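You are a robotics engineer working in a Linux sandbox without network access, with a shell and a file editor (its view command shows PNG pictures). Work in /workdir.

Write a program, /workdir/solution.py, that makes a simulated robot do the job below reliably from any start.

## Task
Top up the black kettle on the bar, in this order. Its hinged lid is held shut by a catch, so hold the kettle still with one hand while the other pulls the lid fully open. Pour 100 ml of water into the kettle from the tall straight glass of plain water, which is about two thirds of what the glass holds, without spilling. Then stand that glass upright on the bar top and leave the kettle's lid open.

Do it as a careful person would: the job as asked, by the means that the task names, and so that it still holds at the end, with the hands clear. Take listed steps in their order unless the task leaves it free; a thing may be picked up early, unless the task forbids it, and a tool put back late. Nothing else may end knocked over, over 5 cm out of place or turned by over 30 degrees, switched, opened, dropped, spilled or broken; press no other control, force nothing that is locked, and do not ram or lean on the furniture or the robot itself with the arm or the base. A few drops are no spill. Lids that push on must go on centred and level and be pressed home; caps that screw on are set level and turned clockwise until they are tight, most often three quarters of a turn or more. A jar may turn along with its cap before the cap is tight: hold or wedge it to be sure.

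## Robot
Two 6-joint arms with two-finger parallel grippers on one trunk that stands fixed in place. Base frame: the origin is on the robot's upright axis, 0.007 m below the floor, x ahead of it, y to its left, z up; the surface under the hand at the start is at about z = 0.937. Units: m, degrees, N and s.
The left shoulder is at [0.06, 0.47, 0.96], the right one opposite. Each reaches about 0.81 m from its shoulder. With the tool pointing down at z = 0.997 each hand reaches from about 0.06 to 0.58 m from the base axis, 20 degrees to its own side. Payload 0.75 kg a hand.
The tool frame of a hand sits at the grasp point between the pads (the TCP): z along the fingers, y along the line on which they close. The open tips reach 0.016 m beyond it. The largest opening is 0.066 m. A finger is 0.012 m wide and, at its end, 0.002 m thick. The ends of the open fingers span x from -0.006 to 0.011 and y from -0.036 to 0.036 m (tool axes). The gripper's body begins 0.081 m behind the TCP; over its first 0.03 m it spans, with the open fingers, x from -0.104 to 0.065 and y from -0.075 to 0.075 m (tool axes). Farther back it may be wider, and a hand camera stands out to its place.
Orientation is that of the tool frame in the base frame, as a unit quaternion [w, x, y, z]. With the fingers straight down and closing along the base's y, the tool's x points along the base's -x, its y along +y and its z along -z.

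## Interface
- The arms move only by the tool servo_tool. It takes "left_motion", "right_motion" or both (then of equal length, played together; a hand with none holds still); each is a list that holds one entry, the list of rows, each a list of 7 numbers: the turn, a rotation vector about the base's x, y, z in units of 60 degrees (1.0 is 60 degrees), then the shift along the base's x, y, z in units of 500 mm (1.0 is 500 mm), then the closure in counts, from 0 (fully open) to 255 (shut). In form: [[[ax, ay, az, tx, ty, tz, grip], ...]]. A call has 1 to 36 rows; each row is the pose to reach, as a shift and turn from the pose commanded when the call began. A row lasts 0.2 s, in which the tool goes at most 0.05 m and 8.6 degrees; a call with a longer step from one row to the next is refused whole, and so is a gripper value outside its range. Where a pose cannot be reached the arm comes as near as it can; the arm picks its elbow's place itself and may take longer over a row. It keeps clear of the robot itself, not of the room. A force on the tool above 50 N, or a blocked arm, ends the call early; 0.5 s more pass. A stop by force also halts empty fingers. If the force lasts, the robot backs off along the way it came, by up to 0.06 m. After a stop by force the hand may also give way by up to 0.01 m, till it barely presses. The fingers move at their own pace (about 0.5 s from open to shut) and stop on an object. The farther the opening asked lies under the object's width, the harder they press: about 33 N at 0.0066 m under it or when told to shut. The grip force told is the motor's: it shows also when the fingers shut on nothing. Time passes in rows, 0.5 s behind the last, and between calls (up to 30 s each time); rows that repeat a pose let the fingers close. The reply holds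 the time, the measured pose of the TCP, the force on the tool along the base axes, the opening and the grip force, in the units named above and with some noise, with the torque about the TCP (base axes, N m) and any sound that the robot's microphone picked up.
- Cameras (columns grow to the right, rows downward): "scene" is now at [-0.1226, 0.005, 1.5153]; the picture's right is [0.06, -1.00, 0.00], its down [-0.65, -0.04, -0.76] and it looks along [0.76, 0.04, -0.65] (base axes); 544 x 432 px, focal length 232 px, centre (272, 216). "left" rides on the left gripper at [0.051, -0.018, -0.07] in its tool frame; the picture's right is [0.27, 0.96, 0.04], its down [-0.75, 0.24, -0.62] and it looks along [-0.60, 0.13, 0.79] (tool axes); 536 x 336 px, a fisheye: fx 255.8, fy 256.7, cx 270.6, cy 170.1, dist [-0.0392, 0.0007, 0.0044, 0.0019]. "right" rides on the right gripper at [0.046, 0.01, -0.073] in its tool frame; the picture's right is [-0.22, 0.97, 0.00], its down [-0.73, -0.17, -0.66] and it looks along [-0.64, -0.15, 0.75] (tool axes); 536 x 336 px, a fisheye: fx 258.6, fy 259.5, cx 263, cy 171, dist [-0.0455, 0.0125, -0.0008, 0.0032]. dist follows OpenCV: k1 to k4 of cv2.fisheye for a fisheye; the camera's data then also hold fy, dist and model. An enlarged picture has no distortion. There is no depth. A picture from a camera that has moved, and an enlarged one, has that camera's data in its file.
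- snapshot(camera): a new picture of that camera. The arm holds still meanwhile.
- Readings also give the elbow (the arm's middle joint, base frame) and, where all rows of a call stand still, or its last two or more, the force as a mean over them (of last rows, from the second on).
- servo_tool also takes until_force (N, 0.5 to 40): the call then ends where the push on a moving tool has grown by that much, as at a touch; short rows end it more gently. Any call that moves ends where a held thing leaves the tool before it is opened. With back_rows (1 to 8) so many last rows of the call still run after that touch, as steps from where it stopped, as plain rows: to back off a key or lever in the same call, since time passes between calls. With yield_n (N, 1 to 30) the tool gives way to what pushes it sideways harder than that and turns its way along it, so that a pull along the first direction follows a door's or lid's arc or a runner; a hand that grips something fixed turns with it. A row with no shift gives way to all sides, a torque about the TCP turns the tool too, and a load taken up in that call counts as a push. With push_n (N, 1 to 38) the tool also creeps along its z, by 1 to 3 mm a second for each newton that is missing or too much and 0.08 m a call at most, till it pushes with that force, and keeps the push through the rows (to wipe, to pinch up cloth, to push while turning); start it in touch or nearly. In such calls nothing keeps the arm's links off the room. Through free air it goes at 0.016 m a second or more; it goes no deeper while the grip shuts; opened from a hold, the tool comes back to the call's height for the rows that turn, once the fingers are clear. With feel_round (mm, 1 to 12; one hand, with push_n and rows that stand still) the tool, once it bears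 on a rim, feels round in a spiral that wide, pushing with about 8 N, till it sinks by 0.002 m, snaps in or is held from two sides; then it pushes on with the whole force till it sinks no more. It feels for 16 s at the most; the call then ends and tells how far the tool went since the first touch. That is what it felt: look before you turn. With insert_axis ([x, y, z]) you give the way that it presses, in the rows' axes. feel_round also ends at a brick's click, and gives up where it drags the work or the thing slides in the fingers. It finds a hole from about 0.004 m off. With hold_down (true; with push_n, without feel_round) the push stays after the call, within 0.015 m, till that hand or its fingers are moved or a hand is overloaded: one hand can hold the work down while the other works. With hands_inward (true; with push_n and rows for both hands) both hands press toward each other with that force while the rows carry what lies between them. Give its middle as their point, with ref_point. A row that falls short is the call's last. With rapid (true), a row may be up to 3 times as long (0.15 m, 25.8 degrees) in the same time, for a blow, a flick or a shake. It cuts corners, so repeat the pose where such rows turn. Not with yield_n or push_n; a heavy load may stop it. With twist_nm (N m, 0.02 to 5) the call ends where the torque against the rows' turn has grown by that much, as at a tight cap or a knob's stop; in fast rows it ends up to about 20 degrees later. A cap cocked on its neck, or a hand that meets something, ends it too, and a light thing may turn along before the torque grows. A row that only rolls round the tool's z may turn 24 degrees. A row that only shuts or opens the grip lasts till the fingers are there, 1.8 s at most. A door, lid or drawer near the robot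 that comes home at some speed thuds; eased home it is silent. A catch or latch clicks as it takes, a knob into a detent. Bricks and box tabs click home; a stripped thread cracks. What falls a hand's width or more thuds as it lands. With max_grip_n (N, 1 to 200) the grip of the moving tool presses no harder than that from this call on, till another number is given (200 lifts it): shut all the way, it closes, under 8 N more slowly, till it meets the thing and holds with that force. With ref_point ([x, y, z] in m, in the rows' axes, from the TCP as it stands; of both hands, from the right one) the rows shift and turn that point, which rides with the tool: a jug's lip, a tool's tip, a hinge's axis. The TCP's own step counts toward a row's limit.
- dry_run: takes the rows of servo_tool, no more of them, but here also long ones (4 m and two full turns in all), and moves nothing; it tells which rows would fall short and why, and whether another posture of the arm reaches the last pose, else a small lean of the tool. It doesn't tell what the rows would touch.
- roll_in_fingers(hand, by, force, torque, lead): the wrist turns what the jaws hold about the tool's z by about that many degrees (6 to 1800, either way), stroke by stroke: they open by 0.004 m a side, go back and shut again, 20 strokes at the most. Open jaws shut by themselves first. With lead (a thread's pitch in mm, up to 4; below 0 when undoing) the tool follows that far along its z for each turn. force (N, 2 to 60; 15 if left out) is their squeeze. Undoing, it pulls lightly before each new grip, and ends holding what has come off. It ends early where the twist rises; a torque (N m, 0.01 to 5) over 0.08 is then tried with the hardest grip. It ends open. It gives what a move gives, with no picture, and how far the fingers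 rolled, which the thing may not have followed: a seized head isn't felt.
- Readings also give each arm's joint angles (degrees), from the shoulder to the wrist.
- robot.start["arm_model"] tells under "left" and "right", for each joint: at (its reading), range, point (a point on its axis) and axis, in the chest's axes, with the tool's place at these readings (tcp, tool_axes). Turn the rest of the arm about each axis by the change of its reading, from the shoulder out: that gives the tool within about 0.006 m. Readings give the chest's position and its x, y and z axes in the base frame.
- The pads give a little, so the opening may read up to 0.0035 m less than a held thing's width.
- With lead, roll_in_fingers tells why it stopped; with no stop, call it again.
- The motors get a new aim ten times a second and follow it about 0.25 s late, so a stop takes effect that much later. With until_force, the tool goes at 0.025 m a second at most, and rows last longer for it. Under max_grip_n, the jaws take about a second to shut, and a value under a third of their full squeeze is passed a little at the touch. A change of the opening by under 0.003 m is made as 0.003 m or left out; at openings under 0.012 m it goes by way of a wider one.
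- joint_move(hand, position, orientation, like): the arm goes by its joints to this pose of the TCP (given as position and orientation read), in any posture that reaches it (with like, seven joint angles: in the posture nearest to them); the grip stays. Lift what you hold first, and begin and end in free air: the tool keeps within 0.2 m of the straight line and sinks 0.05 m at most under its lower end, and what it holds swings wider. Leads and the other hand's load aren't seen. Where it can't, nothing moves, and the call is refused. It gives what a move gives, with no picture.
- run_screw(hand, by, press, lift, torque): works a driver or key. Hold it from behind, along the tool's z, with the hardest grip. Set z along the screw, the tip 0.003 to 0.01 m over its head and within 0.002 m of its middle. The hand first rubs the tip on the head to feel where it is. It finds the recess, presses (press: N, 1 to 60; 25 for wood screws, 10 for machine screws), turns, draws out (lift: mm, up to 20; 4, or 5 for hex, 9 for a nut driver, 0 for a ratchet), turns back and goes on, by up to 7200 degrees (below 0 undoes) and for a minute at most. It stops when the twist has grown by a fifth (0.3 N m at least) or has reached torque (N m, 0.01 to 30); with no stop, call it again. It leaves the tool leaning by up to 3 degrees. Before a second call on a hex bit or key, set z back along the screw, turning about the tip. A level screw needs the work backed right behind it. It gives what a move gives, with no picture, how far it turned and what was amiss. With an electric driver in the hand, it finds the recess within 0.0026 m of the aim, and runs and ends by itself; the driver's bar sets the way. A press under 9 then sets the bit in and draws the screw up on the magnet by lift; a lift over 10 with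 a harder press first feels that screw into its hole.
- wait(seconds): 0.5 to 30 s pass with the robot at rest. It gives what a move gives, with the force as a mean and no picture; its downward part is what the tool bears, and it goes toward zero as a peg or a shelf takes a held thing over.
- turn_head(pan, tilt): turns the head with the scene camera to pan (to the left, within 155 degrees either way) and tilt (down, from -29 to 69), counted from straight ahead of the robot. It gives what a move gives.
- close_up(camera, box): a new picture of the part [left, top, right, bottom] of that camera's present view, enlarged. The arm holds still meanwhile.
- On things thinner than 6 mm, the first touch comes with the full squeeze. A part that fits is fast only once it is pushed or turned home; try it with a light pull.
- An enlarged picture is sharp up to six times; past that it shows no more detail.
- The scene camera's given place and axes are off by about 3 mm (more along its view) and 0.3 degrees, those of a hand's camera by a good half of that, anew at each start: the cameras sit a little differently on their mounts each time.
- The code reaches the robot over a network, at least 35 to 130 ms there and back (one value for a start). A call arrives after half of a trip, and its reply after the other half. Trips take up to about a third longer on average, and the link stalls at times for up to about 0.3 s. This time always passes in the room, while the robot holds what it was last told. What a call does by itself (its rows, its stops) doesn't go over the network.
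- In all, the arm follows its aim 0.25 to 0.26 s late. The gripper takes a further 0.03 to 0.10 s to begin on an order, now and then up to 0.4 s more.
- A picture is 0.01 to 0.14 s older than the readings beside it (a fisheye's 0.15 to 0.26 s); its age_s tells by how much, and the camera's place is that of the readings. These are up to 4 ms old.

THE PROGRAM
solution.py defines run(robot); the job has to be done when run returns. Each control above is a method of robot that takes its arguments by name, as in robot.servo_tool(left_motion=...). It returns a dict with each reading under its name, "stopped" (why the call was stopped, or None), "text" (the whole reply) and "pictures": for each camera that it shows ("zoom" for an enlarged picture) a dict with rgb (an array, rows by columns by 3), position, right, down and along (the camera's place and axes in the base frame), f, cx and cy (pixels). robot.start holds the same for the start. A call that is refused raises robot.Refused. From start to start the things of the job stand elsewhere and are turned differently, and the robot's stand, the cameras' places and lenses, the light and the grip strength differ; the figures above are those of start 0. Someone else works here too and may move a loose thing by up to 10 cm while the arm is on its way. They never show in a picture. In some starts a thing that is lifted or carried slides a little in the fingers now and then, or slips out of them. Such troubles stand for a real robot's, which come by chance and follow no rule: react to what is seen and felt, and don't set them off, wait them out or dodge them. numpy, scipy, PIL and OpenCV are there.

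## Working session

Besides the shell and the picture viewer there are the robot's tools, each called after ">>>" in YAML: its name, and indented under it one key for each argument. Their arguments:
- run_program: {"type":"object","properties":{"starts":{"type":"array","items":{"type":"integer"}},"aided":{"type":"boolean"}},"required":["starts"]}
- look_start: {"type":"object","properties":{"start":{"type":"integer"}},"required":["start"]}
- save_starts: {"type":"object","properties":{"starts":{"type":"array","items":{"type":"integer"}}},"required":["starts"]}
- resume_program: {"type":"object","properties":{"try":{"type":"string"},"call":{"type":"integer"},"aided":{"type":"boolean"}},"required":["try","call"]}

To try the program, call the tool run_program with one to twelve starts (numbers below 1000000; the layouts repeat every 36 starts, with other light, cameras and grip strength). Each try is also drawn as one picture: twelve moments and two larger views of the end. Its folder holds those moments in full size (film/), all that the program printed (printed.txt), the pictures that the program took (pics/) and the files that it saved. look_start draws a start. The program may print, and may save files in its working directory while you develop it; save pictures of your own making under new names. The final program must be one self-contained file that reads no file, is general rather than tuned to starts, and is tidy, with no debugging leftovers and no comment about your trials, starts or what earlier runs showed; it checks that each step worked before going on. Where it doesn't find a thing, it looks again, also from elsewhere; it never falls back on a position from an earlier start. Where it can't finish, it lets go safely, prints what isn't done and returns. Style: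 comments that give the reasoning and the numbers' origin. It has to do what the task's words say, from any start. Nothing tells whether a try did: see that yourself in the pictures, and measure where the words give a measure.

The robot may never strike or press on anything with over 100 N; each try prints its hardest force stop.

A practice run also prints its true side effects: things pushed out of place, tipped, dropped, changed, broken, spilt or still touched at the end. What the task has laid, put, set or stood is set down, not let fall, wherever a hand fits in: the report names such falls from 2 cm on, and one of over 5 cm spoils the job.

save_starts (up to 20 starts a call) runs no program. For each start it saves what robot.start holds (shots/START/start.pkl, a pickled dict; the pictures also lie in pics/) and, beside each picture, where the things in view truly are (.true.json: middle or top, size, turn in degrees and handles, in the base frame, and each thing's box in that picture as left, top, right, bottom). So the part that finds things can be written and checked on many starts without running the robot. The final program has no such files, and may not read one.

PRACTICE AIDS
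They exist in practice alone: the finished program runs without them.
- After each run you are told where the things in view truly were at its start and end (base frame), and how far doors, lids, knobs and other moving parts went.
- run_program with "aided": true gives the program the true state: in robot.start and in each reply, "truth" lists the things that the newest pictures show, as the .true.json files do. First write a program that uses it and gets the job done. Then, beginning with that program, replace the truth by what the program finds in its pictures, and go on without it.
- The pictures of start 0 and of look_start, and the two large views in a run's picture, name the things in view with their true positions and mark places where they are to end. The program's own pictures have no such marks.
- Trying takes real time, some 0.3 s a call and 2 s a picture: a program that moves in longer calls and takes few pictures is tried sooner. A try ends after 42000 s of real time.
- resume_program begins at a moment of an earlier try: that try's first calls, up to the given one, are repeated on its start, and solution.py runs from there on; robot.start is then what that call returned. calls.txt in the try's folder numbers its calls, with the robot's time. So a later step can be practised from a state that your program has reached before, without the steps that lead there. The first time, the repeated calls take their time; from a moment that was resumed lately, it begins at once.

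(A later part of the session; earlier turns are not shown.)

```bash
cd /workdir && cat src/60_room.py src/65_find.py src/80_eyes.py
```

```text
# ---------------------------------------------------------------- the room, and ways through it
BAR_HALF = np.array([0.3725, 0.605])  # half the bar top's depth and width
DICE = np.random.default_rng(0)


class Room:
    """What is known to stand where. The bar's frame lies in the middle of its top."""

    def __init__(self):
        self.bar = self.kettle = self.kettle_home = self.glass = None
        self.lid, self.level = 0.0, USUAL_LEVEL
        self.carried = False  # while the glass is, self.glass tells where it stood

    def to_fixtures(self, points):
        """The distance to the bar top and to the zones where the bar's other things are kept."""
        x, y, z = np.moveaxis(carry(inverse(self.bar), points), -1, 0)
        glasses = z - 0.16  # till it is found, the water glass may stand anywhere
        if self.glass is not None:  # the others stand at the back, and not close to it
            glasses = np.maximum(to_corner(0.08 - x, glasses),
                                 0.085 - norm((points - place(self.glass))[..., :2]))
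        flasks = np.maximum(to_corner(0.02 - x, y + 0.32), z - 0.25)
        return np.min([z, glasses, flasks, 0.25 - x, to_corner(0.13 - x, 0.45 - y),
                       to_corner(-0.13 - x, y + 0.56)], 0)

    def distance(self, points, without=None):
        """The distance to the nearest obstacle, leaving out the thing that is named."""
        distance = self.to_fixtures(points)
        if without != "kettle" and self.kettle is not None:
            p = carry(inverse(self.kettle), points)
            distance = np.min([distance, to_kettle(p, self.lid), to_switch(p)], 0)
        if without != "glass" and self.glass is not None and not self.carried:
            distance = np.minimum(distance, to_glass(carry(inverse(self.glass), points)))
        return distance

    def clearance(self, balls, without=None):
        return (self.distance(balls[0], without) - balls[1]).min(-1)

    def astray(self, kettles):
        """How far these poses are from the kettle's home; 1 is the task's 5 cm or 30 degrees."""
        change, spots = inverse(self.kettle_home) @ kettles, [(0, 0, 0), (0.031, 0, 0)]  # axis, middle
        return np.maximum(norm(carry(change, spots) - spots).max(-1) / 0.05,
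                          np.abs(bearing(change[..., :3, 0])) / (30 * DEG))

    def but(self, **changes):
        other = Room()
        vars(other).update(vars(self), **changes)
        return other


def apart(moving, still):
    """The least distance between two sets of balls."""
    return (norm(moving[0][..., None, :] - still[0]) - still[1] - moving[1][:, None]).min((-1, -2))


def glass_balls(T):
    """Balls that cover the glass at pose T: a row along it, and its two edges."""
    edges = lathe(np.array([(0.027, 0.003), (0.029, GLASS_HEIGHT - 0.003)]), 12).reshape(-1, 3)
    row = np.linspace(0.02, GLASS_HEIGHT - 0.02, 8)[:, None] * Z
    return carry(T, np.r_[row, edges]), np.r_[np.full(8, 0.032), np.full(len(edges), 0.004)]


def joint_line(a, b):
    """Joint angles from a (left out) to b. The wrist goes through straight on its own."""
    if a[4] * b[4] < 0:
        flip = np.tile(a + (b - a) * a[4] / (a[4] - b[4]), (3, 1))
        flip[:, 4] = np.sign([a[4], 0, b[4]]) * 12 * DEG
        return np.r_[joint_line(a, flip[0]), flip[1:], joint_line(flip[2], b)]
    return np.linspace(a, b, 2 + int(sweep(b - a) / 0.02))[1:]


def sweep(change):
    """About how far a change of joint angles moves the hand: each joint's lever (m)."""
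    return norm(change * [0.6, 0.6, 0.45, 0.15, 0.2, 0.1])


def chain_to(node, previous):
    """The nodes on the way to this one, from dijkstra's table of predecessors."""
    return chain_to(previous[node], previous) + [node] if node >= 0 else []


def waypoints(arm, ends, count=500):
    """Random joint angles with the hand about as at either end: above the way between them, or
    nearer to the shoulder."""
    tools, like = tool_pose(arm.side, ends), DICE.integers(2, size=count)
    spots = DICE.dirichlet([0.5, 0.5], count) @ place(tools) + DICE.normal(0.09 * Z, 0.09, (count, 3))
    spots += DICE.uniform(0, 0.35, (count, 1)) * (SHOULDER[arm.side] - spots) * [1, 1, 0]
    poses = twist(np.c_[spots, DICE.normal(0, [0.25, 0.25, 0.6], (count, 3))]) @ pose(tools[like, :3, :3])
    q = arm.angles(poses, np.sign(ends[like, 4]))
    return q[leeway(q) > 4 * DEG]


def join(ends, targets, reach):
    """Grow a tree from either end toward the targets and toward the other tree till they meet
    (RRT-Connect). Returns the corners of the way, or None."""
    trees, parents = [[end] for end in ends], [[-1], [-1]]

    def grow(k, target):
        nearest = np.argmin(sweep(trees[k] - target))
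        trees[k].append(reach(trees[k][nearest], target))
        parents[k].append(nearest)
        return trees[k][-1]

    for turn_of, target in zip(cycle((0, 1)), [ends[1], *targets]):
        tip = grow(turn_of, target)
        if np.array_equal(grow(1 - turn_of, tip), tip):
            out, back = ([tree[i] for i in chain_to(len(tree) - 1, up)] for tree, up in zip(trees, parents))
            return out + back[-2::-1]
    return None


def route(arm, goal, clearance):
    """Joint angles on a free way to the goal.

    If it can, it keeps 3.5 cm clear, which covers a hand that is off by 6 degrees; near its
    ends it is content with what there is.
    """
    ends = np.array([arm.q, goal])
    at_ends = np.maximum(clearance(ends), [-np.inf, 0.004])

    def reach(a, b):  # how far the straight way is free; it cannot end at a straight wrist
        q = joint_line(a, b)
        wanted = np.minimum(margin, (at_ends - 0.004 + 0.1 * sweep(q[:, None] - ends)).min(1))
        free = np.logical_and.accumulate(clearance(q) > wanted)
        return b if free[-1] else np.r_[[a], q[free & (np.abs(q[:, 4]) > 10 * DEG)]][-1]

    for margin in (0.035, 0.025, 0.015):
        corners = join(ends, waypoints(arm, ends), reach)
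        if corners:
            break
    else:
        raise Trouble(f"the {arm.side} arm has no free way")
    path = np.concatenate([ends[:1], *map(joint_line, corners, corners[1:])])
    for shares in DICE.beta(0.6, 0.6, (40, 2)):  # short cuts
        i, k = (np.sort(shares) * (len(path) - 1)).round().astype(int)
        a, b = path[i], path[k]
        gain = sweep(np.diff(path[i:k + 1], axis=0)).sum() - sweep(b - a)
        if gain > 0.01 and a[4] * b[4] and np.array_equal(reach(a, b), b):
            path = np.r_[path[:i + 1], joint_line(a, b), path[k + 1:]]
    return path[1:]


# ---------------------------------------------------------------- finding things in pictures

def bar_shape(_eye):
    """Those edges of the 45 mm thick slab that stand out from what lies behind them."""
    x, y = BAR_HALF
    edges = (((-x, -y, -0.045), (-x, y, -0.045), -X - Z), ((-x, y, 0), (0.15, y, 0), Y),
             ((-x, -y, 0), (0, -y, 0), -Y), ((x, -0.2, 0), (x, 0.4, 0), X))
    return np.concatenate([outline_rows(np.linspace(a, b, int(100 * norm(np.subtract(b, a)))), out, STEP)
                           for a, b, out in edges])


def fit_bar(view):
    """The bar's Fit. Its height is the task's rough figure till the kettle's foot tells better."""
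    x, y, angle = grid(np.arange(0.5, 0.95, 0.015), np.arange(-0.7, 0.7, 0.025), np.arange(-16, 17, 2) * DEG)
    poses = shift(x, y, 0.93) @ turn(Z, angle)
    marks = np.concatenate([view.match(bar_shape(None)[::4], part, 3.0) for part in np.array_split(poses, 8)])
    return fit(view, bar_shape, poses[np.argmax(marks)], freedoms([0.015, 0.02, 0], [0, 0, 1.5]), 300)


def likely_places(view, bar, shape, count):
    """The poses on the bar at which a round thing's outline fits best."""
    x, y = np.meshgrid(np.arange(-0.35, 0.24, 0.007), np.arange(-0.5, 0.56, 0.007), indexing="ij")
    spots = carry(bar, np.stack([x, y, 0 * x], -1))
    poses = pose(at=spots) @ turn(Z, bearing(spots - view.eye))
    marks = np.zeros(x.shape)
    for i, j in zip(*grid(range(0, x.shape[0], 12), range(0, x.shape[1], 12))):
        patch = np.s_[i:i + 12, j:j + 12]  # small enough for one outline to do for all of it
        middle = poses[patch][tuple(np.array(x[patch].shape) // 2)]
        if view.shows(carry(middle, 0.07 * Z)):
            scale = round(0.007 * view.picture["f"] / norm(place(middle) - view.eye) + 0.5) / 2
            outline = view.visible(shape, middle, 3 * scale)
            if len(outline) >= 20:
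                marks[patch] = view.match(outline, poses[patch], scale)
    peaks = (marks == ndimage.maximum_filter(marks, 9)) & (marks > 0)
    return poses[peaks][np.argsort(-marks[peaks])[:count]]


def along_sight(view, T, spread):
    """The row for fit() that moves a thing at pose T along the line of sight."""
    return [np.r_[spread * unit(carry(inverse(T), view.eye) - 0.1 * Z), 0, 0, 0]]


def fit_kettle(view, guess, depth):
    """The kettle's best Fit near a place, however it is turned, and the lid's angle.
    `depth` is the doubt along the line of sight."""
    def near(shape, T, aside, angle, tries):
        freedom = np.r_[freedoms([aside, aside, 0], [0, 0, angle]), along_sight(view, T, depth)]
        return fit(view, shape, T, freedom, tries)

    poses = near(round_kettle_shape, guess, 0.015, 0, 600).pose @ turn(Z, np.arange(0, 360, 8) * DEG)
    fits = []
    for shape in map(kettle_shape, LID_RESTS):
        support = np.array([judged(view, shape, T, 2.0).support for T in poses])
        peaks = np.flatnonzero(support == ndimage.maximum_filter1d(support, 3, mode="wrap"))
        fits += [near(shape, poses[i], 0.003, 5, 200) for i in peaks[np.argsort(-support[peaks])[:3]]]
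    best = strongest(fits).pose
    lid = max(LID_RESTS, key=lambda lid: judged(view, lid_shape(lid), best, 1.4, 5).mark)
    return near(kettle_shape(lid), best, 0.003, 3, 1200), lid


def read_level(view, T, expected):
    """The water's height on the axis of a glass at pose T. Things behind the glass draw edges
    too, so a height 1 cm from the expected one has to fit better by 0.04."""
    return max(np.arange(GLASS_FLOOR + 0.005, 0.1, 0.0003),
               key=lambda level: judged(view, level_shape(level, T[2, :3]), T, 1.4, 8).mark
               - 0.04 * ((level - expected) / 0.01) ** 2)


def fit_glass(view, guess, level):
    """The standing glass's best Fit near a place, and its water level, near the given one."""
    freedom = freedoms([0.008, 0.008, 0.001], 0)
    spot = fit(view, glass_shape(None), guess, freedom, 400).pose
    level = read_level(view, spot, level)
    found = fit(view, glass_shape(level), spot, freedom / 3, 200)
    # Through plain water the colours' tones differ by about 0.1, through the drink by 0.9.
    tones = view.sample(view.pixels(carry(found.pose, np.outer(np.linspace(0.02, 0.14, 25), Z))), 3)
    return found if np.percentile(np.ptp(tones, axis=1), 70) < 0.5 else Fit(guess, 0.0, 0.0), level


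def fit_held_glass(view, guess, most):
    """The best Fit of the glass in the hand, which may have slid down by `most` at the most.

    It often swings by a degree or two. A slide along its axis shows only at the faint rim,
    and a millimetre is worth 3 ml, so a slide has to fit clearly better than none.
    """
    fits = []
    for drop, slide, swing, handicap in ((0, 0, 2.5, 0), (0, 0.004, 3, 0.04), (0.01, 0.01, 5, 0.06),
                                         (0.035, 0.01, 5, 0.06), (0.06, 0.01, 5, 0.1)):
        freedom = freedoms([0.0015 * swing, 0.001, slide], [swing / 8, swing, 0], (GLASS_HEIGHT - most + drop) * Z)
        found = fit(view, held_glass_shape, guess @ shift(z=-drop), freedom)
        if not slide or carry(inverse(guess), place(found.pose))[2] > -most:
            fits.append((found, handicap))
    return max(fits, key=lambda pair: pair[0].mark - pair[1])[0]


# ---------------------------------------------------------------- keeping an eye on the room
GOOD_MARK = 0.48  # right fits get 0.55 to 0.85, outlines on the wrong thing stay under 0.45
IN_VIEW = 0.72  # the share of a thing that has to show for it to be recognised
FAIR_MARK = 0.42  # enough where a thing is expected, and dark hands blur its outline


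def box(low, high):
    return np.stack(grid(*zip(low, high)), -1)


EXTENT = {"kettle": box((-0.05, -0.15, -0.01), (0.05, 0.15, 0.3)),
          "glass": box((-0.04, -0.07, -0.01), (0.04, 0.07, 0.16))}


class Eyes:
    """Takes pictures and brings the room, the arms' offsets and the load up to date."""

    def __init__(self, robot, room, arms):
        self.robot, self.room, self.arms = robot, room, arms
        self.scene = View(robot.start["pictures"]["scene"])

    def turn_head(self, pan):
        self.robot.turn_head(pan=pan, tilt=38)
        self.scene = View(self.robot.snapshot(camera="scene")["pictures"]["scene"])

    def cover(self, thing, looking=None):
        """The function that tells which points of a thing neither an arm nor the kettle hides."""
        balls = (arm.balls(arm.q) for arm in self.arms if arm is not looking)
        centres, radii = (np.concatenate(part) for part in zip(*balls))
        kettle, lid = self.room.kettle, self.room.lid

        def unhidden(points, eye):
            rays = unit(points - eye)
            along = np.clip(rays @ (centres - eye).T, 0, norm(points - eye)[:, None])
            free = np.all(norm(eye + along[..., None] * rays[:, None] - centres) > radii, 1)
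            if thing == "kettle" or kettle is None:
                return free
            return free & in_sight(points, eye, lambda p: to_kettle(carry(inverse(kettle), p), lid), -0.002)
        return unhidden

    def enlarge(self, thing, points):
        """The View of the least part of the scene that holds these points."""
        at, size = self.scene.pixels(points), self.scene.size
        half = size / 2 * np.clip((np.ptp(at, axis=0) / size).max(), 1 / 6, 0.7)
        middle = np.clip((at.min(0) + at.max(0)) / 2, half, size - half)
        reply = self.robot.close_up(camera="scene", box=np.r_[middle - half, middle + half].round().tolist())
        return View(reply["pictures"]["zoom"], self.cover(thing))

    def close_up(self, thing, T):
        return self.enlarge(thing, place(T) + EXTENT[thing])

    def shape(self, thing):
        return kettle_shape(self.room.lid) if thing == "kettle" else glass_shape(self.room.level)

    def share_shown(self, view, thing, T):
        """The share of a thing's outline that lies in the picture and is not hidden."""
        points = carry(T, self.shape(thing)(carry(inverse(T), view.eye))[:, :3])
        return np.mean(view.shows(points) & self.cover(thing)(points, view.eye))

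    def find_bar(self):
        for pan in (None, 0, -25, 25):
            if pan is not None:
                self.turn_head(pan)
            found = fit_bar(self.scene)
            if found.mark > GOOD_MARK:
                self.room.bar = found.pose
                return
        raise Trouble("the bar is not to be seen")

    def recognise(self, view, thing, guess):
        """Whether the thing shows near the guess; if so, the room takes it in."""
        room = self.room
        if thing == "glass":
            found, level = fit_glass(view, guess, room.level)
            if found.mark > GOOD_MARK:
                room.glass, room.level = pose(at=place(found.pose)), level
        else:  # its size in the picture also tells the height of the bar, the first time
            found, lid = fit_kettle(view, guess, 0.012 if room.kettle is None else 0.0005)
            if found.mark > GOOD_MARK:
                room.kettle, room.lid, room.bar[2, 3] = found.pose, lid, found.pose[2, 3]
        return found.mark > GOOD_MARK

    def shows_at(self, thing, guess):
        return (self.share_shown(self.scene, thing, guess) > IN_VIEW
                and self.recognise(self.close_up(thing, guess), thing, guess))

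    def guesses(self, view, thing):
        shape = round_kettle_shape if thing == "kettle" else self.shape(thing)
        fits = [fit(view, shape, guess, freedoms([0.006, 0.006, 0.003], 0), 200)
                for guess in likely_places(view, self.room.bar, shape, 8)]
        return [found.pose for found in sorted(fits, key=lambda found: -found.support)[:2] if found.mark > 0.3]

    def search(self, thing):
        """Go over the bar in three enlarged parts; returns whether the thing was found."""
        for middle in (-0.05, 0.3, -0.35) if thing == "kettle" else (0.2, -0.1, -0.35):
            part = box((-0.34, middle - 0.28, 0), (0.1, middle + 0.28, 0.2))
            view = self.enlarge(thing, carry(self.room.bar, part))
            if any(self.shows_at(thing, guess) for guess in self.guesses(view, thing)):
                return True
        return False

    def search_from(self, arm, thing):
        """Look for the thing with a hand's camera; returns whether it was found."""
        if thing == "glass":
            self.aim_at(arm, "kettle")
        view = arm.view(self.cover(thing, arm))
        return any(self.shows_at(thing, guess) or self.recognise(view, thing, guess)
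                   for guess in self.guesses(view, thing))

    def check_kettle(self):
        """Make sure that the kettle stands as it did, as far as the hands let it be seen."""
        room = self.room
        if self.share_shown(self.scene, "kettle", room.kettle) > 0.35:
            found = fit(self.close_up("kettle", room.kettle), self.shape("kettle"), room.kettle,
                        freedoms([0.004, 0.004, 0], [0, 0, 3]))
            if found.mark < FAIR_MARK or norm(place(found.pose) - place(room.kettle)) > 0.015:
                raise Trouble("the kettle does not stand as it did")
            room.kettle = found.pose

    def follow_kettle(self, arm):
        """See how far the kettle has swung round the fingers that lead it, unless the arm hides it."""
        T = self.room.kettle
        freedom = freedoms([0.006, 0.006, 0.002], [1.5, 1.5, 7], carry(inverse(T), place(arm.tool)))
        found = fit(self.close_up("kettle", T), self.shape("kettle"), T, freedom)
        if found.mark > FAIR_MARK:
            self.room.kettle = standing(found.pose, T[2, 3])

    def aim_at(self, arm, thing):
        """Correct an arm's readings by how its camera sees a thing; returns whether it did.

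        The kettle is the landmark. The glass shows its place better from close by than from
        the head, so there most of a sideways miss is put down to the glass.
        """
        view, T = arm.view(self.cover(thing, arm)), getattr(self.room, thing)
        loose = 0.008 if thing == "glass" else 0.001
        freedom = np.r_[arm.freedom(T), freedoms([loose, loose, 0], 0)]
        found = strongest(fit(view, self.shape(thing), T, width * freedom) for width in (0.8, 1.6))
        if found.mark < GOOD_MARK:
            return False
        in_tool, middle = inverse(arm.tool) @ found.pose, shift(z=0.06) if thing == "glass" else shift(0.03, 0, 0.17)
        turns = np.array([1, 1, 1e5] if thing == "glass" else [0.5, 0.5, 1]) * DEG
        arm.calibrate(T @ middle, found.pose @ middle, np.r_[loose, loose, 0.001, turns])
        if thing == "glass":
            self.room.glass = shift(*(place(arm.tool @ in_tool @ middle) - place(T))[:2]) @ T
        return True

    def check_load(self, arm):
        """See how the held glass sits in the fingers; returns the View and the glass's pose.
        After a slide of 15 mm it is nearly off the pads, and its water sinks out of the picture."""
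        view, pinch = arm.view(), carry(LOADS[0], GRIP_HEIGHT * Z)
        found = fit_held_glass(view, arm.tool @ arm.load, GLASS_HEIGHT - carry(inverse(arm.load), pinch)[2])
        if found.mark < GOOD_MARK:
            raise Trouble("the glass is not to be seen in the hand")
        arm.load = inverse(arm.tool) @ found.pose
        slid = norm(carry(arm.load, GRIP_HEIGHT * Z) - pinch)
        if slid > 0.015:
            raise Trouble(f"the glass has slid by {1000 * slid:.0f} mm in the fingers")
        return view, found.pose

    def gauge(self, arm):
        """The level in the held glass. From so close it looks 1.5 mm lower than from the head."""
        arm.wait(1.5)  # till the water is still
        return read_level(*self.check_load(arm), self.room.level - 0.0015) + 0.0015
```

```bash
cd /workdir && cat src/70_plans.py
```

```text
# ---------------------------------------------------------------- grasps and plans
# The shoulders stand 0.94 m apart, so the kettle is near the end of one arm's reach and no
# single grasp suits every turn of it. Each step has a family of grasps with a cost each, and
# takes the best one that an arm can carry through.
STAND_OFF = 0.13  # from here the hand's camera sees the whole thing
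AJAR = 0.046  # the opening for handle and knob: 12 mm to spare on either side
OVERPULL = FULLY_OPEN + 2 * DEG  # short of 75 degrees the lid falls shut again
OFF_KNOB = shift(-0.02, 0, -0.03), shift(-0.03, 0, -0.08)  # backward, and away from the lid
PIVOT = shift(-0.03)  # pushed sideways at its handle, the kettle turns about this point
LIFT = shift(z=0.04)
LEAST_TILT, MOST_TILT = 20 * DEG, 86 * DEG  # of the glass, beside the kettle
Way = namedtuple("Way", "merit arm bend index poses q")


def aimed(at, heading, pitch):
    """The tool at a point, fingers closing level; the pads' middle is 2 mm off the TCP."""
    return pose(at=at) @ turn(Z, heading * DEG) @ turn(Y, (90 + pitch) * DEG) @ shift(-0.002)


def coming_in(grasps, near, dip=0.0):
    """Four poses for each grasp: for a first look, for a near look, half way in, and the grasp."""
    return grasps[:, None] @ shift([dip, 0, 0, 0], 0, [-STAND_OFF, -near, -near / 2, 0])


def fitting_kettle(entries, costs, lid=0.0):
    """Those grasps at which the open hand stays 4 mm off the kettle and 12 mm over the bar."""
    balls = hand_balls(AJAR)
    p = carry(entries, balls[:, :3])
    spare = (np.min([to_kettle(p, lid), to_switch(p), p[..., 2] - 0.008], 0) - balls[:, 3]).min((1, 2))
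    return entries[spare > 0.004], (costs + 50 * np.maximum(0, 0.009 - spare))[spare > 0.004]


def handle_grasps(lid):
    """Best is the upright bar, from behind, deep in the fingers, where they are wide, and low,
    so that a push does not tip the kettle. The top bar, taken from the side, is a poorer hold,
    but nearer when the handle points away."""
    height, heading, pitch, depth = grid([0.08, 0.1, 0.125], np.arange(80, 281, 10),
                                         [0, 12, 24, 36], [0.004, 0.02])
    upright = aimed(np.c_[0.132 - 0.064 * height, 0 * height, height], heading, pitch) @ shift(z=depth)
    costs = 0.25 * ((heading - 180) / 90) ** 2 + np.abs(pitch - 12) / 150 + 0.25 * (depth < 0.01)
    costs += 4 * (height - 0.09)
    heading, pitch, flip = grid(np.r_[80:131:10, 230:281:10], [0, 12, 24, 36], [1, -1])
    along = aimed(np.zeros(3), heading, pitch)[:, :3, 2]
    closing = unit(np.cross(X, along)) * flip[:, None]
    top = pose(np.stack([np.cross(closing, along), closing, along], -1), (0.091, 0, 0.18))
    return fitting_kettle(coming_in(np.r_[upright, top @ shift(-0.002)], 0.07),
                          np.r_[costs, np.full(len(top), 0.9)], lid)


def knob_grasps():
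    """From the side, so that the hand can roll over with the lid. The hand's camera looks
    upward, so the first look is taken from 5 cm lower, where it sees the kettle's body."""
    heading, pitch = grid(np.arange(0, 360, 6), [16, 22, 30, 40])
    return fitting_kettle(coming_in(aimed(KNOB, heading, pitch) @ shift(z=-0.002), 0.055, 0.05),
                          np.abs(pitch - 22) / 100)


def knob_pulls():
    """The knob's grasps, each followed by the swing and the way off, where these miss the handle."""
    (entries, costs), hand = knob_grasps(), hand_balls(AJAR)
    swing = lid_pose(np.linspace(0, OVERPULL, 7)[1:]) @ entries[:, -1:]
    poses = np.concatenate([entries, swing, swing[:, -1:] @ OFF_KNOB], 1)
    spare = (to_handle(carry(poses, hand[:, :3])) - hand[:, 3]).min((1, 2))
    return poses[spare > 0.007], (costs + 20 * np.maximum(0, 0.016 - spare))[spare > 0.007]


HANDLE_GRASPS = {lid: handle_grasps(lid) for lid in LID_RESTS}
KNOB_GRASPS, KNOB_PULLS = knob_grasps(), knob_pulls()


def ways(room, thing, arms, poses, costs, least=-np.inf, count=1, laden=0, near=None):
    """The best rows of tool poses, given in a thing's frame, that an arm can go through without
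    a jump and 12 mm clear of all else. In the last `laden` poses it bears the glass.
    Among equals the posture wins that is nearest to the arm's present one, or to `near`."""
    postures, tools = [(arm, bend) for arm in arms for bend in (1, -1)], getattr(room, thing) @ poses
    q = np.array([arm.angles(tools, bend) for arm, bend in postures])
    spare = leeway(q).min(-1)
    merit = np.minimum((spare + 4 * DEG) / (18 * DEG), 1) - costs
    if laden:
        share = burden(q[:, :, -laden:]).max(-1) / [[arm.strength] for arm, _ in postures]
        merit -= np.interp(share, [0.93, 0.97, 1, 1.025], [0, 0.12, 0.6, 1.5], right=np.inf)
    good = (spare > 6 * DEG) & (merit > least) & np.all(np.abs(np.diff(q, axis=2)) < 50 * DEG, (2, 3))
    rank = 0.12 * sweep(q[:, :, 0] - ([[arm.q] for arm, _ in postures] if near is None else near)) - merit
    ranking = np.argwhere(good)[np.argsort(rank[good])]
    ranked = (Way(merit[k, i], *postures[k], i, poses[i], q[k, i]) for k, i in ranking)

    def clear(way):  # the hand may come close to the thing itself, the forearm's six balls not
        centres, radii = arm_balls(way.arm.side, way.q, WIDE)
        centres += way.arm.offsets[6:]
        return (room.clearance((centres, radii), thing).min() > 0.012
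                and room.clearance((centres[:, -6:], radii[-6:])).min() > 0.012)
    return list(islice(filter(clear, ranked), count))


def lookout(room, arm):
    """A tool pose high over the bar's side, from which the hand's camera sees behind the kettle."""
    way = (carry(room.bar, [-0.1, 0.05, 0]) - SHOULDER[arm.side]) * [1, 1, 0]
    at = SHOULDER[arm.side] + unit(way) * np.clip(norm(way) - 0.33, 0.25, 0.42)
    return aimed([*at[:2], room.bar[2, 3] + 0.25], bearing(way) / DEG, 62)


def plan_opening(room, arms, merit):
    """The ways of the hand that holds the handle and of the one that swings the knob over. The
    catch's pull adds to what the friction reads as, so that arm's elbow has to be well folded."""
    pairs = []
    for holder, opener in (arms, arms[::-1]):
        pulls = [pull for pull in ways(room, "kettle", [opener], *KNOB_PULLS, merit, 25)
                 if pull.q[3, 2] - CRANK > (34 + 16 * merit) * DEG]
        holds = pulls and ways(room, "kettle", [holder], *HANDLE_GRASPS[room.lid], merit, 30)
        pairs += [(hold, pull) for hold in holds for pull in pulls]
    for hold, pull in sorted(pairs, key=lambda pair: -pair[0].merit - pair[1].merit):
        holding = arm_balls(hold.arm.side, hold.q[-1], 2 * HANDLE_RADIUS)
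        if apart(arm_balls(pull.arm.side, pull.q, AJAR), holding).min() > 0.02:
            return hold, pull
    return None


def glass_ways(room, arm, load, least=-np.inf, near=None):
    """The best way, if any, to take the glass so that it sits at `load` in the tool, or to set
    it down from there. Room beside the kettle is worth a turn away from the glass's x."""
    headings = np.arange(-180, 180, 5)
    entries = coming_in(turn(Z, headings * DEG) @ inverse(load), 0.08)
    poses, hand = np.concatenate([entries, LIFT @ entries[:, -1:]], 1), hand_balls(WIDE)
    centres = carry(inverse(room.kettle) @ room.glass @ poses, hand[:, :3])
    spare = (to_kettle(centres, room.lid) - hand[:, 3]).min((1, 2))
    costs = np.abs(headings) / 1000 + 10 * np.maximum(0, 0.04 - spare)
    return ways(room, "glass", [arm], poses, costs, least, laden=0 if room.carried else 2, near=near)


def tipped(heading, spin, gap, tilt):
    """The pouring glass in the kettle's frame. It swings round the near rim, `gap` away from it,
    with its lip 55 mm farther on: at the tilts that pour, just short of the kettle's middle."""
    return (turn(Z, heading) @ shift(-RIM_RADIUS, 0, RIM_HEIGHT) @ turn(Y, tilt)
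            @ shift(-gap - glass_radius(GLASS_HEIGHT), 0, 0.055 - GLASS_HEIGHT) @ turn(Z, spin))


def pour_styles(load):
    """The ways of tipping a glass that sits at `load` in the tool, such that hand and glass
    miss the open kettle: their tool poses, their costs and their numbers for tipped()."""
    heading, across, gap = grid(np.arange(0, 360, 10) * DEG, np.r_[-80:-39:10, 40:81:10] * DEG,
                                [0.022, 0.032, 0.042])
    styles, hand = np.c_[heading, across - bearing(load[2, :3]), gap], hand_balls(GLASS_GAP)
    poses = tipped(*styles.T[..., None], np.linspace(LEAST_TILT, MOST_TILT, 5)) @ inverse(load)
    spare = np.min([(to_kettle(carry(poses, centres), FULLY_OPEN) - radii).min((1, 2))
                    for centres, radii in ((hand[:, :3], hand[:, 3]), glass_balls(load))], 0)
    costs = 8 * (gap - gap.min()) + 50 * np.maximum(0, 0.02 - spare)
    return poses[spare > 0.01], costs[spare > 0.01], styles[spare > 0.01]


# The glass is taken near its centre of mass and deep in the fingers, where they are wide, so
# that it cannot swing. Lower down, the hand's camera would meet the bar.
GRIP_HEIGHT = 0.068
LOADS = inverse(aimed(GRIP_HEIGHT * Z, 0, np.array([18, 26, 14, 36])) @ shift(z=0.022))
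POURS = [pour_styles(load)[:2] for load in LOADS]


def glass_grasps():
    """For sliding the glass over the bar: low, so that it does not tip; the fingertips reach
    farthest, but hold it less well."""
    heading, pitch, depth = grid(np.arange(0, 360, 10), [12, 16, 26], [-0.004, 0.004, 0.022])
    height = np.interp(pitch, [12, 26], [0.069, 0.05])
    grasps = aimed(np.outer(height, Z), heading, pitch) @ shift(z=depth)
    return coming_in(grasps, 0.08), 0.1 * (pitch < 20) + 0.2 * (pitch < 14) + 600 * (0.022 - depth) ** 2


def glass_arm(room, arms):
    return min(arms, key=lambda arm: norm(place(room.glass) - SHOULDER[arm.side]))


def plan_draw(room, arms, berth):
    """The shortest way, if any, to slide the glass to where it can be lifted with ease: if it
    can be had, a place that is `berth` away from the kettle and from the kettle's home."""
    arm, kettles = glass_arm(room, arms), place(np.array([room.kettle, room.kettle_home]))
    length, angle = grid(np.arange(0.05, 0.3, 0.025), np.arange(-80, 81, 20) * DEG)
    moves = length[:, None] * turn(Z, bearing(SHOULDER[arm.side] - place(room.glass)) + angle)[:, :3, 0]
    lacking = np.maximum(0, berth - norm(place(room.glass) + moves[:, None] - kettles).min(1))
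    for move in moves[np.argsort(length + 3 * lacking + 0.01 * np.abs(angle))]:
        path = pose(at=np.linspace(0, move, 5)) @ room.glass
        spare = room.distance(carry(path, np.outer([0.07, 0.14], Z)), "glass").min(1)
        if spare.min() > min(0.065, spare[0] - 0.002) and from_edge(room, path[-1]).min() > 0.08:
            if glass_ways(room.but(glass=path[-1]), arm, LOADS[0], 0.8):
                for way in leading_ways(room, "glass", [arm], glass_grasps(), path):
                    return way
    return None


def plan_filling(room, arms, merit):
    """A way to take the glass such that it can also be poured, or else one that draws it nearer
    for that. Returns the way and whether it is the former."""
    arm = glass_arm(room, arms)
    pours = [(load, pour) for load, styles in zip(LOADS, POURS)
             for pour in ways(room.but(carried=True), "kettle", [arm], *styles, merit, laden=5)]
    for load, pour in pours:
        for way in glass_ways(room, arm, load, merit, pour.q[0]):
            return way, True
    way = plan_draw(room, arms, 0.22) if pours else None
    return way and (way, False)


def from_edge(room, poses):
    """How far these poses are from the bar's long and its short edges."""
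    return BAR_HALF - np.abs(carry(inverse(room.bar), place(poses))[..., :2])


def has_room(room, kettles):
    """Whether kettles at these poses stand 3.5 cm from the bar's edge and the other things, or
    about as far as the kettle does now or did at home."""
    def spare(poses):
        spots = carry(poses, [(0, 0, 0.145), (0.12, 0, 0.145), (0.05, -0.09, 0.145)])
        return np.c_[room.distance(spots, "kettle") - [0.08, 0.02, 0.025], from_edge(room, poses) - 0.08]
    known = spare(np.array([room.kettle, room.kettle_home])).min(0)
    return np.all(spare(kettles) > np.minimum(0.035, known - 0.008), -1)


def leading_ways(room, thing, arms, grasps, path):
    """The best way, if any, to grasp a thing, lead it along a path and let go of it."""
    moves, (entries, costs) = inverse(getattr(room, thing)) @ path, grasps
    poses = np.concatenate([entries, moves[1:] @ entries[:, -1:], moves[-1] @ entries[:, 2:0:-1]], 1)
    return ways(room, thing, arms, poses, costs)


def plan_spin(room, arms):
    """The way to turn the shut kettle on the spot by its knob, till its handle is in reach."""
    for angle in np.array([45, -45, 60, -60, 80, -80]) * DEG:
        path = room.kettle @ turn(Z, np.linspace(0, angle, 7))
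        if ways(room.but(kettle=path[-1]), "kettle", arms, *HANDLE_GRASPS[room.lid], 0.4) and has_room(room, path).all():
            for way in leading_ways(room, "kettle", arms, KNOB_GRASPS, path):
                return way
    return None


def kettle_web(room, arms):
    """Poses that the kettle may take, its present one and its home first, and the cost of
    sliding it between neighbours: the way and 0.1 m a radian, all the dearer the poorer the
    best hold on the handle is there. The kettle has to be steered like a trailer: where more
    than about half of the way goes sideways, the round handle turns in the fingers."""
    steps = np.arange(-20, 21) * 0.03
    ahead, aside, angle = grid(steps, steps, np.arange(-180, 180, 15) * DEG)
    lattice = room.kettle_home @ PIVOT @ shift(ahead, aside) @ turn(Z, angle) @ inverse(PIVOT)
    nodes = np.r_[[room.kettle, room.kettle_home], lattice]
    reach = np.max([norm((place(nodes) - at)[:, :2]) for at in SHOULDER.values()], 0)
    nodes = nodes[has_room(room, nodes) & (reach < max(0.73, *reach[:2]) + 0.03)]
    sample = [part[::5] for part in HANDLE_GRASPS[room.lid]]
    holds = (ways(room.but(kettle=node), "kettle", arms, *sample) for node in nodes)
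    toll = np.array([2 - hold[0].merit if hold else np.inf for hold in holds])

    pivots = nodes @ PIVOT
    a, b = KDTree(np.c_[place(pivots), 0.14 * nodes[:, :2, 0]]).query_pairs(0.068, output_type="ndarray").T
    change = inverse(pivots[a]) @ pivots[b]
    angle = bearing(change[:, :3, 0])
    length = 0.001 + np.hypot(norm(place(change)), 0.1 * angle)
    skid = np.abs(place(turn(Z, -angle / 2) @ change)[:, 1])
    costs = (length + skid + 10 * np.maximum(0, skid - 0.45 * length)) * np.maximum(toll[a], toll[b])
    return nodes, csr_matrix((costs, (a, b)), (len(nodes),) * 2)


def plan_move(room, arms, suits):
    """The first slide toward the pose for the kettle that suits and is cheapest to get to and
    home from. Where the handle is out of reach at home, a pose close to it has to do."""
    nodes, web = kettle_web(room, arms)
    near = np.flatnonzero(room.astray(nodes) < 0.85)
    back = (dijkstra(web, False, near) + 0.5 * room.astray(nodes[near])[:, None]).min(0)
    there, previous = dijkstra(web, False, 0, True)
    costs = 0.8 * there + back
    for goal in np.argsort(costs)[:np.isfinite(costs).sum()]:
        if goal and suits(room.but(kettle=nodes[goal])):
            chain, options = chain_to(goal, previous), []
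            for count, stop in enumerate(chain[1:], 2):  # how far one hold gets, against how good it is
                gain = there[stop] / there[goal] + 0.5 * (stop == goal)
                options += [(gain * np.exp(1.5 * way.merit), stop, way)
                            for way in leading_ways(room, "kettle", arms, HANDLE_GRASPS[room.lid], nodes[chain[:count]])]
            if options:
                return max(options)[2]
    return None
```

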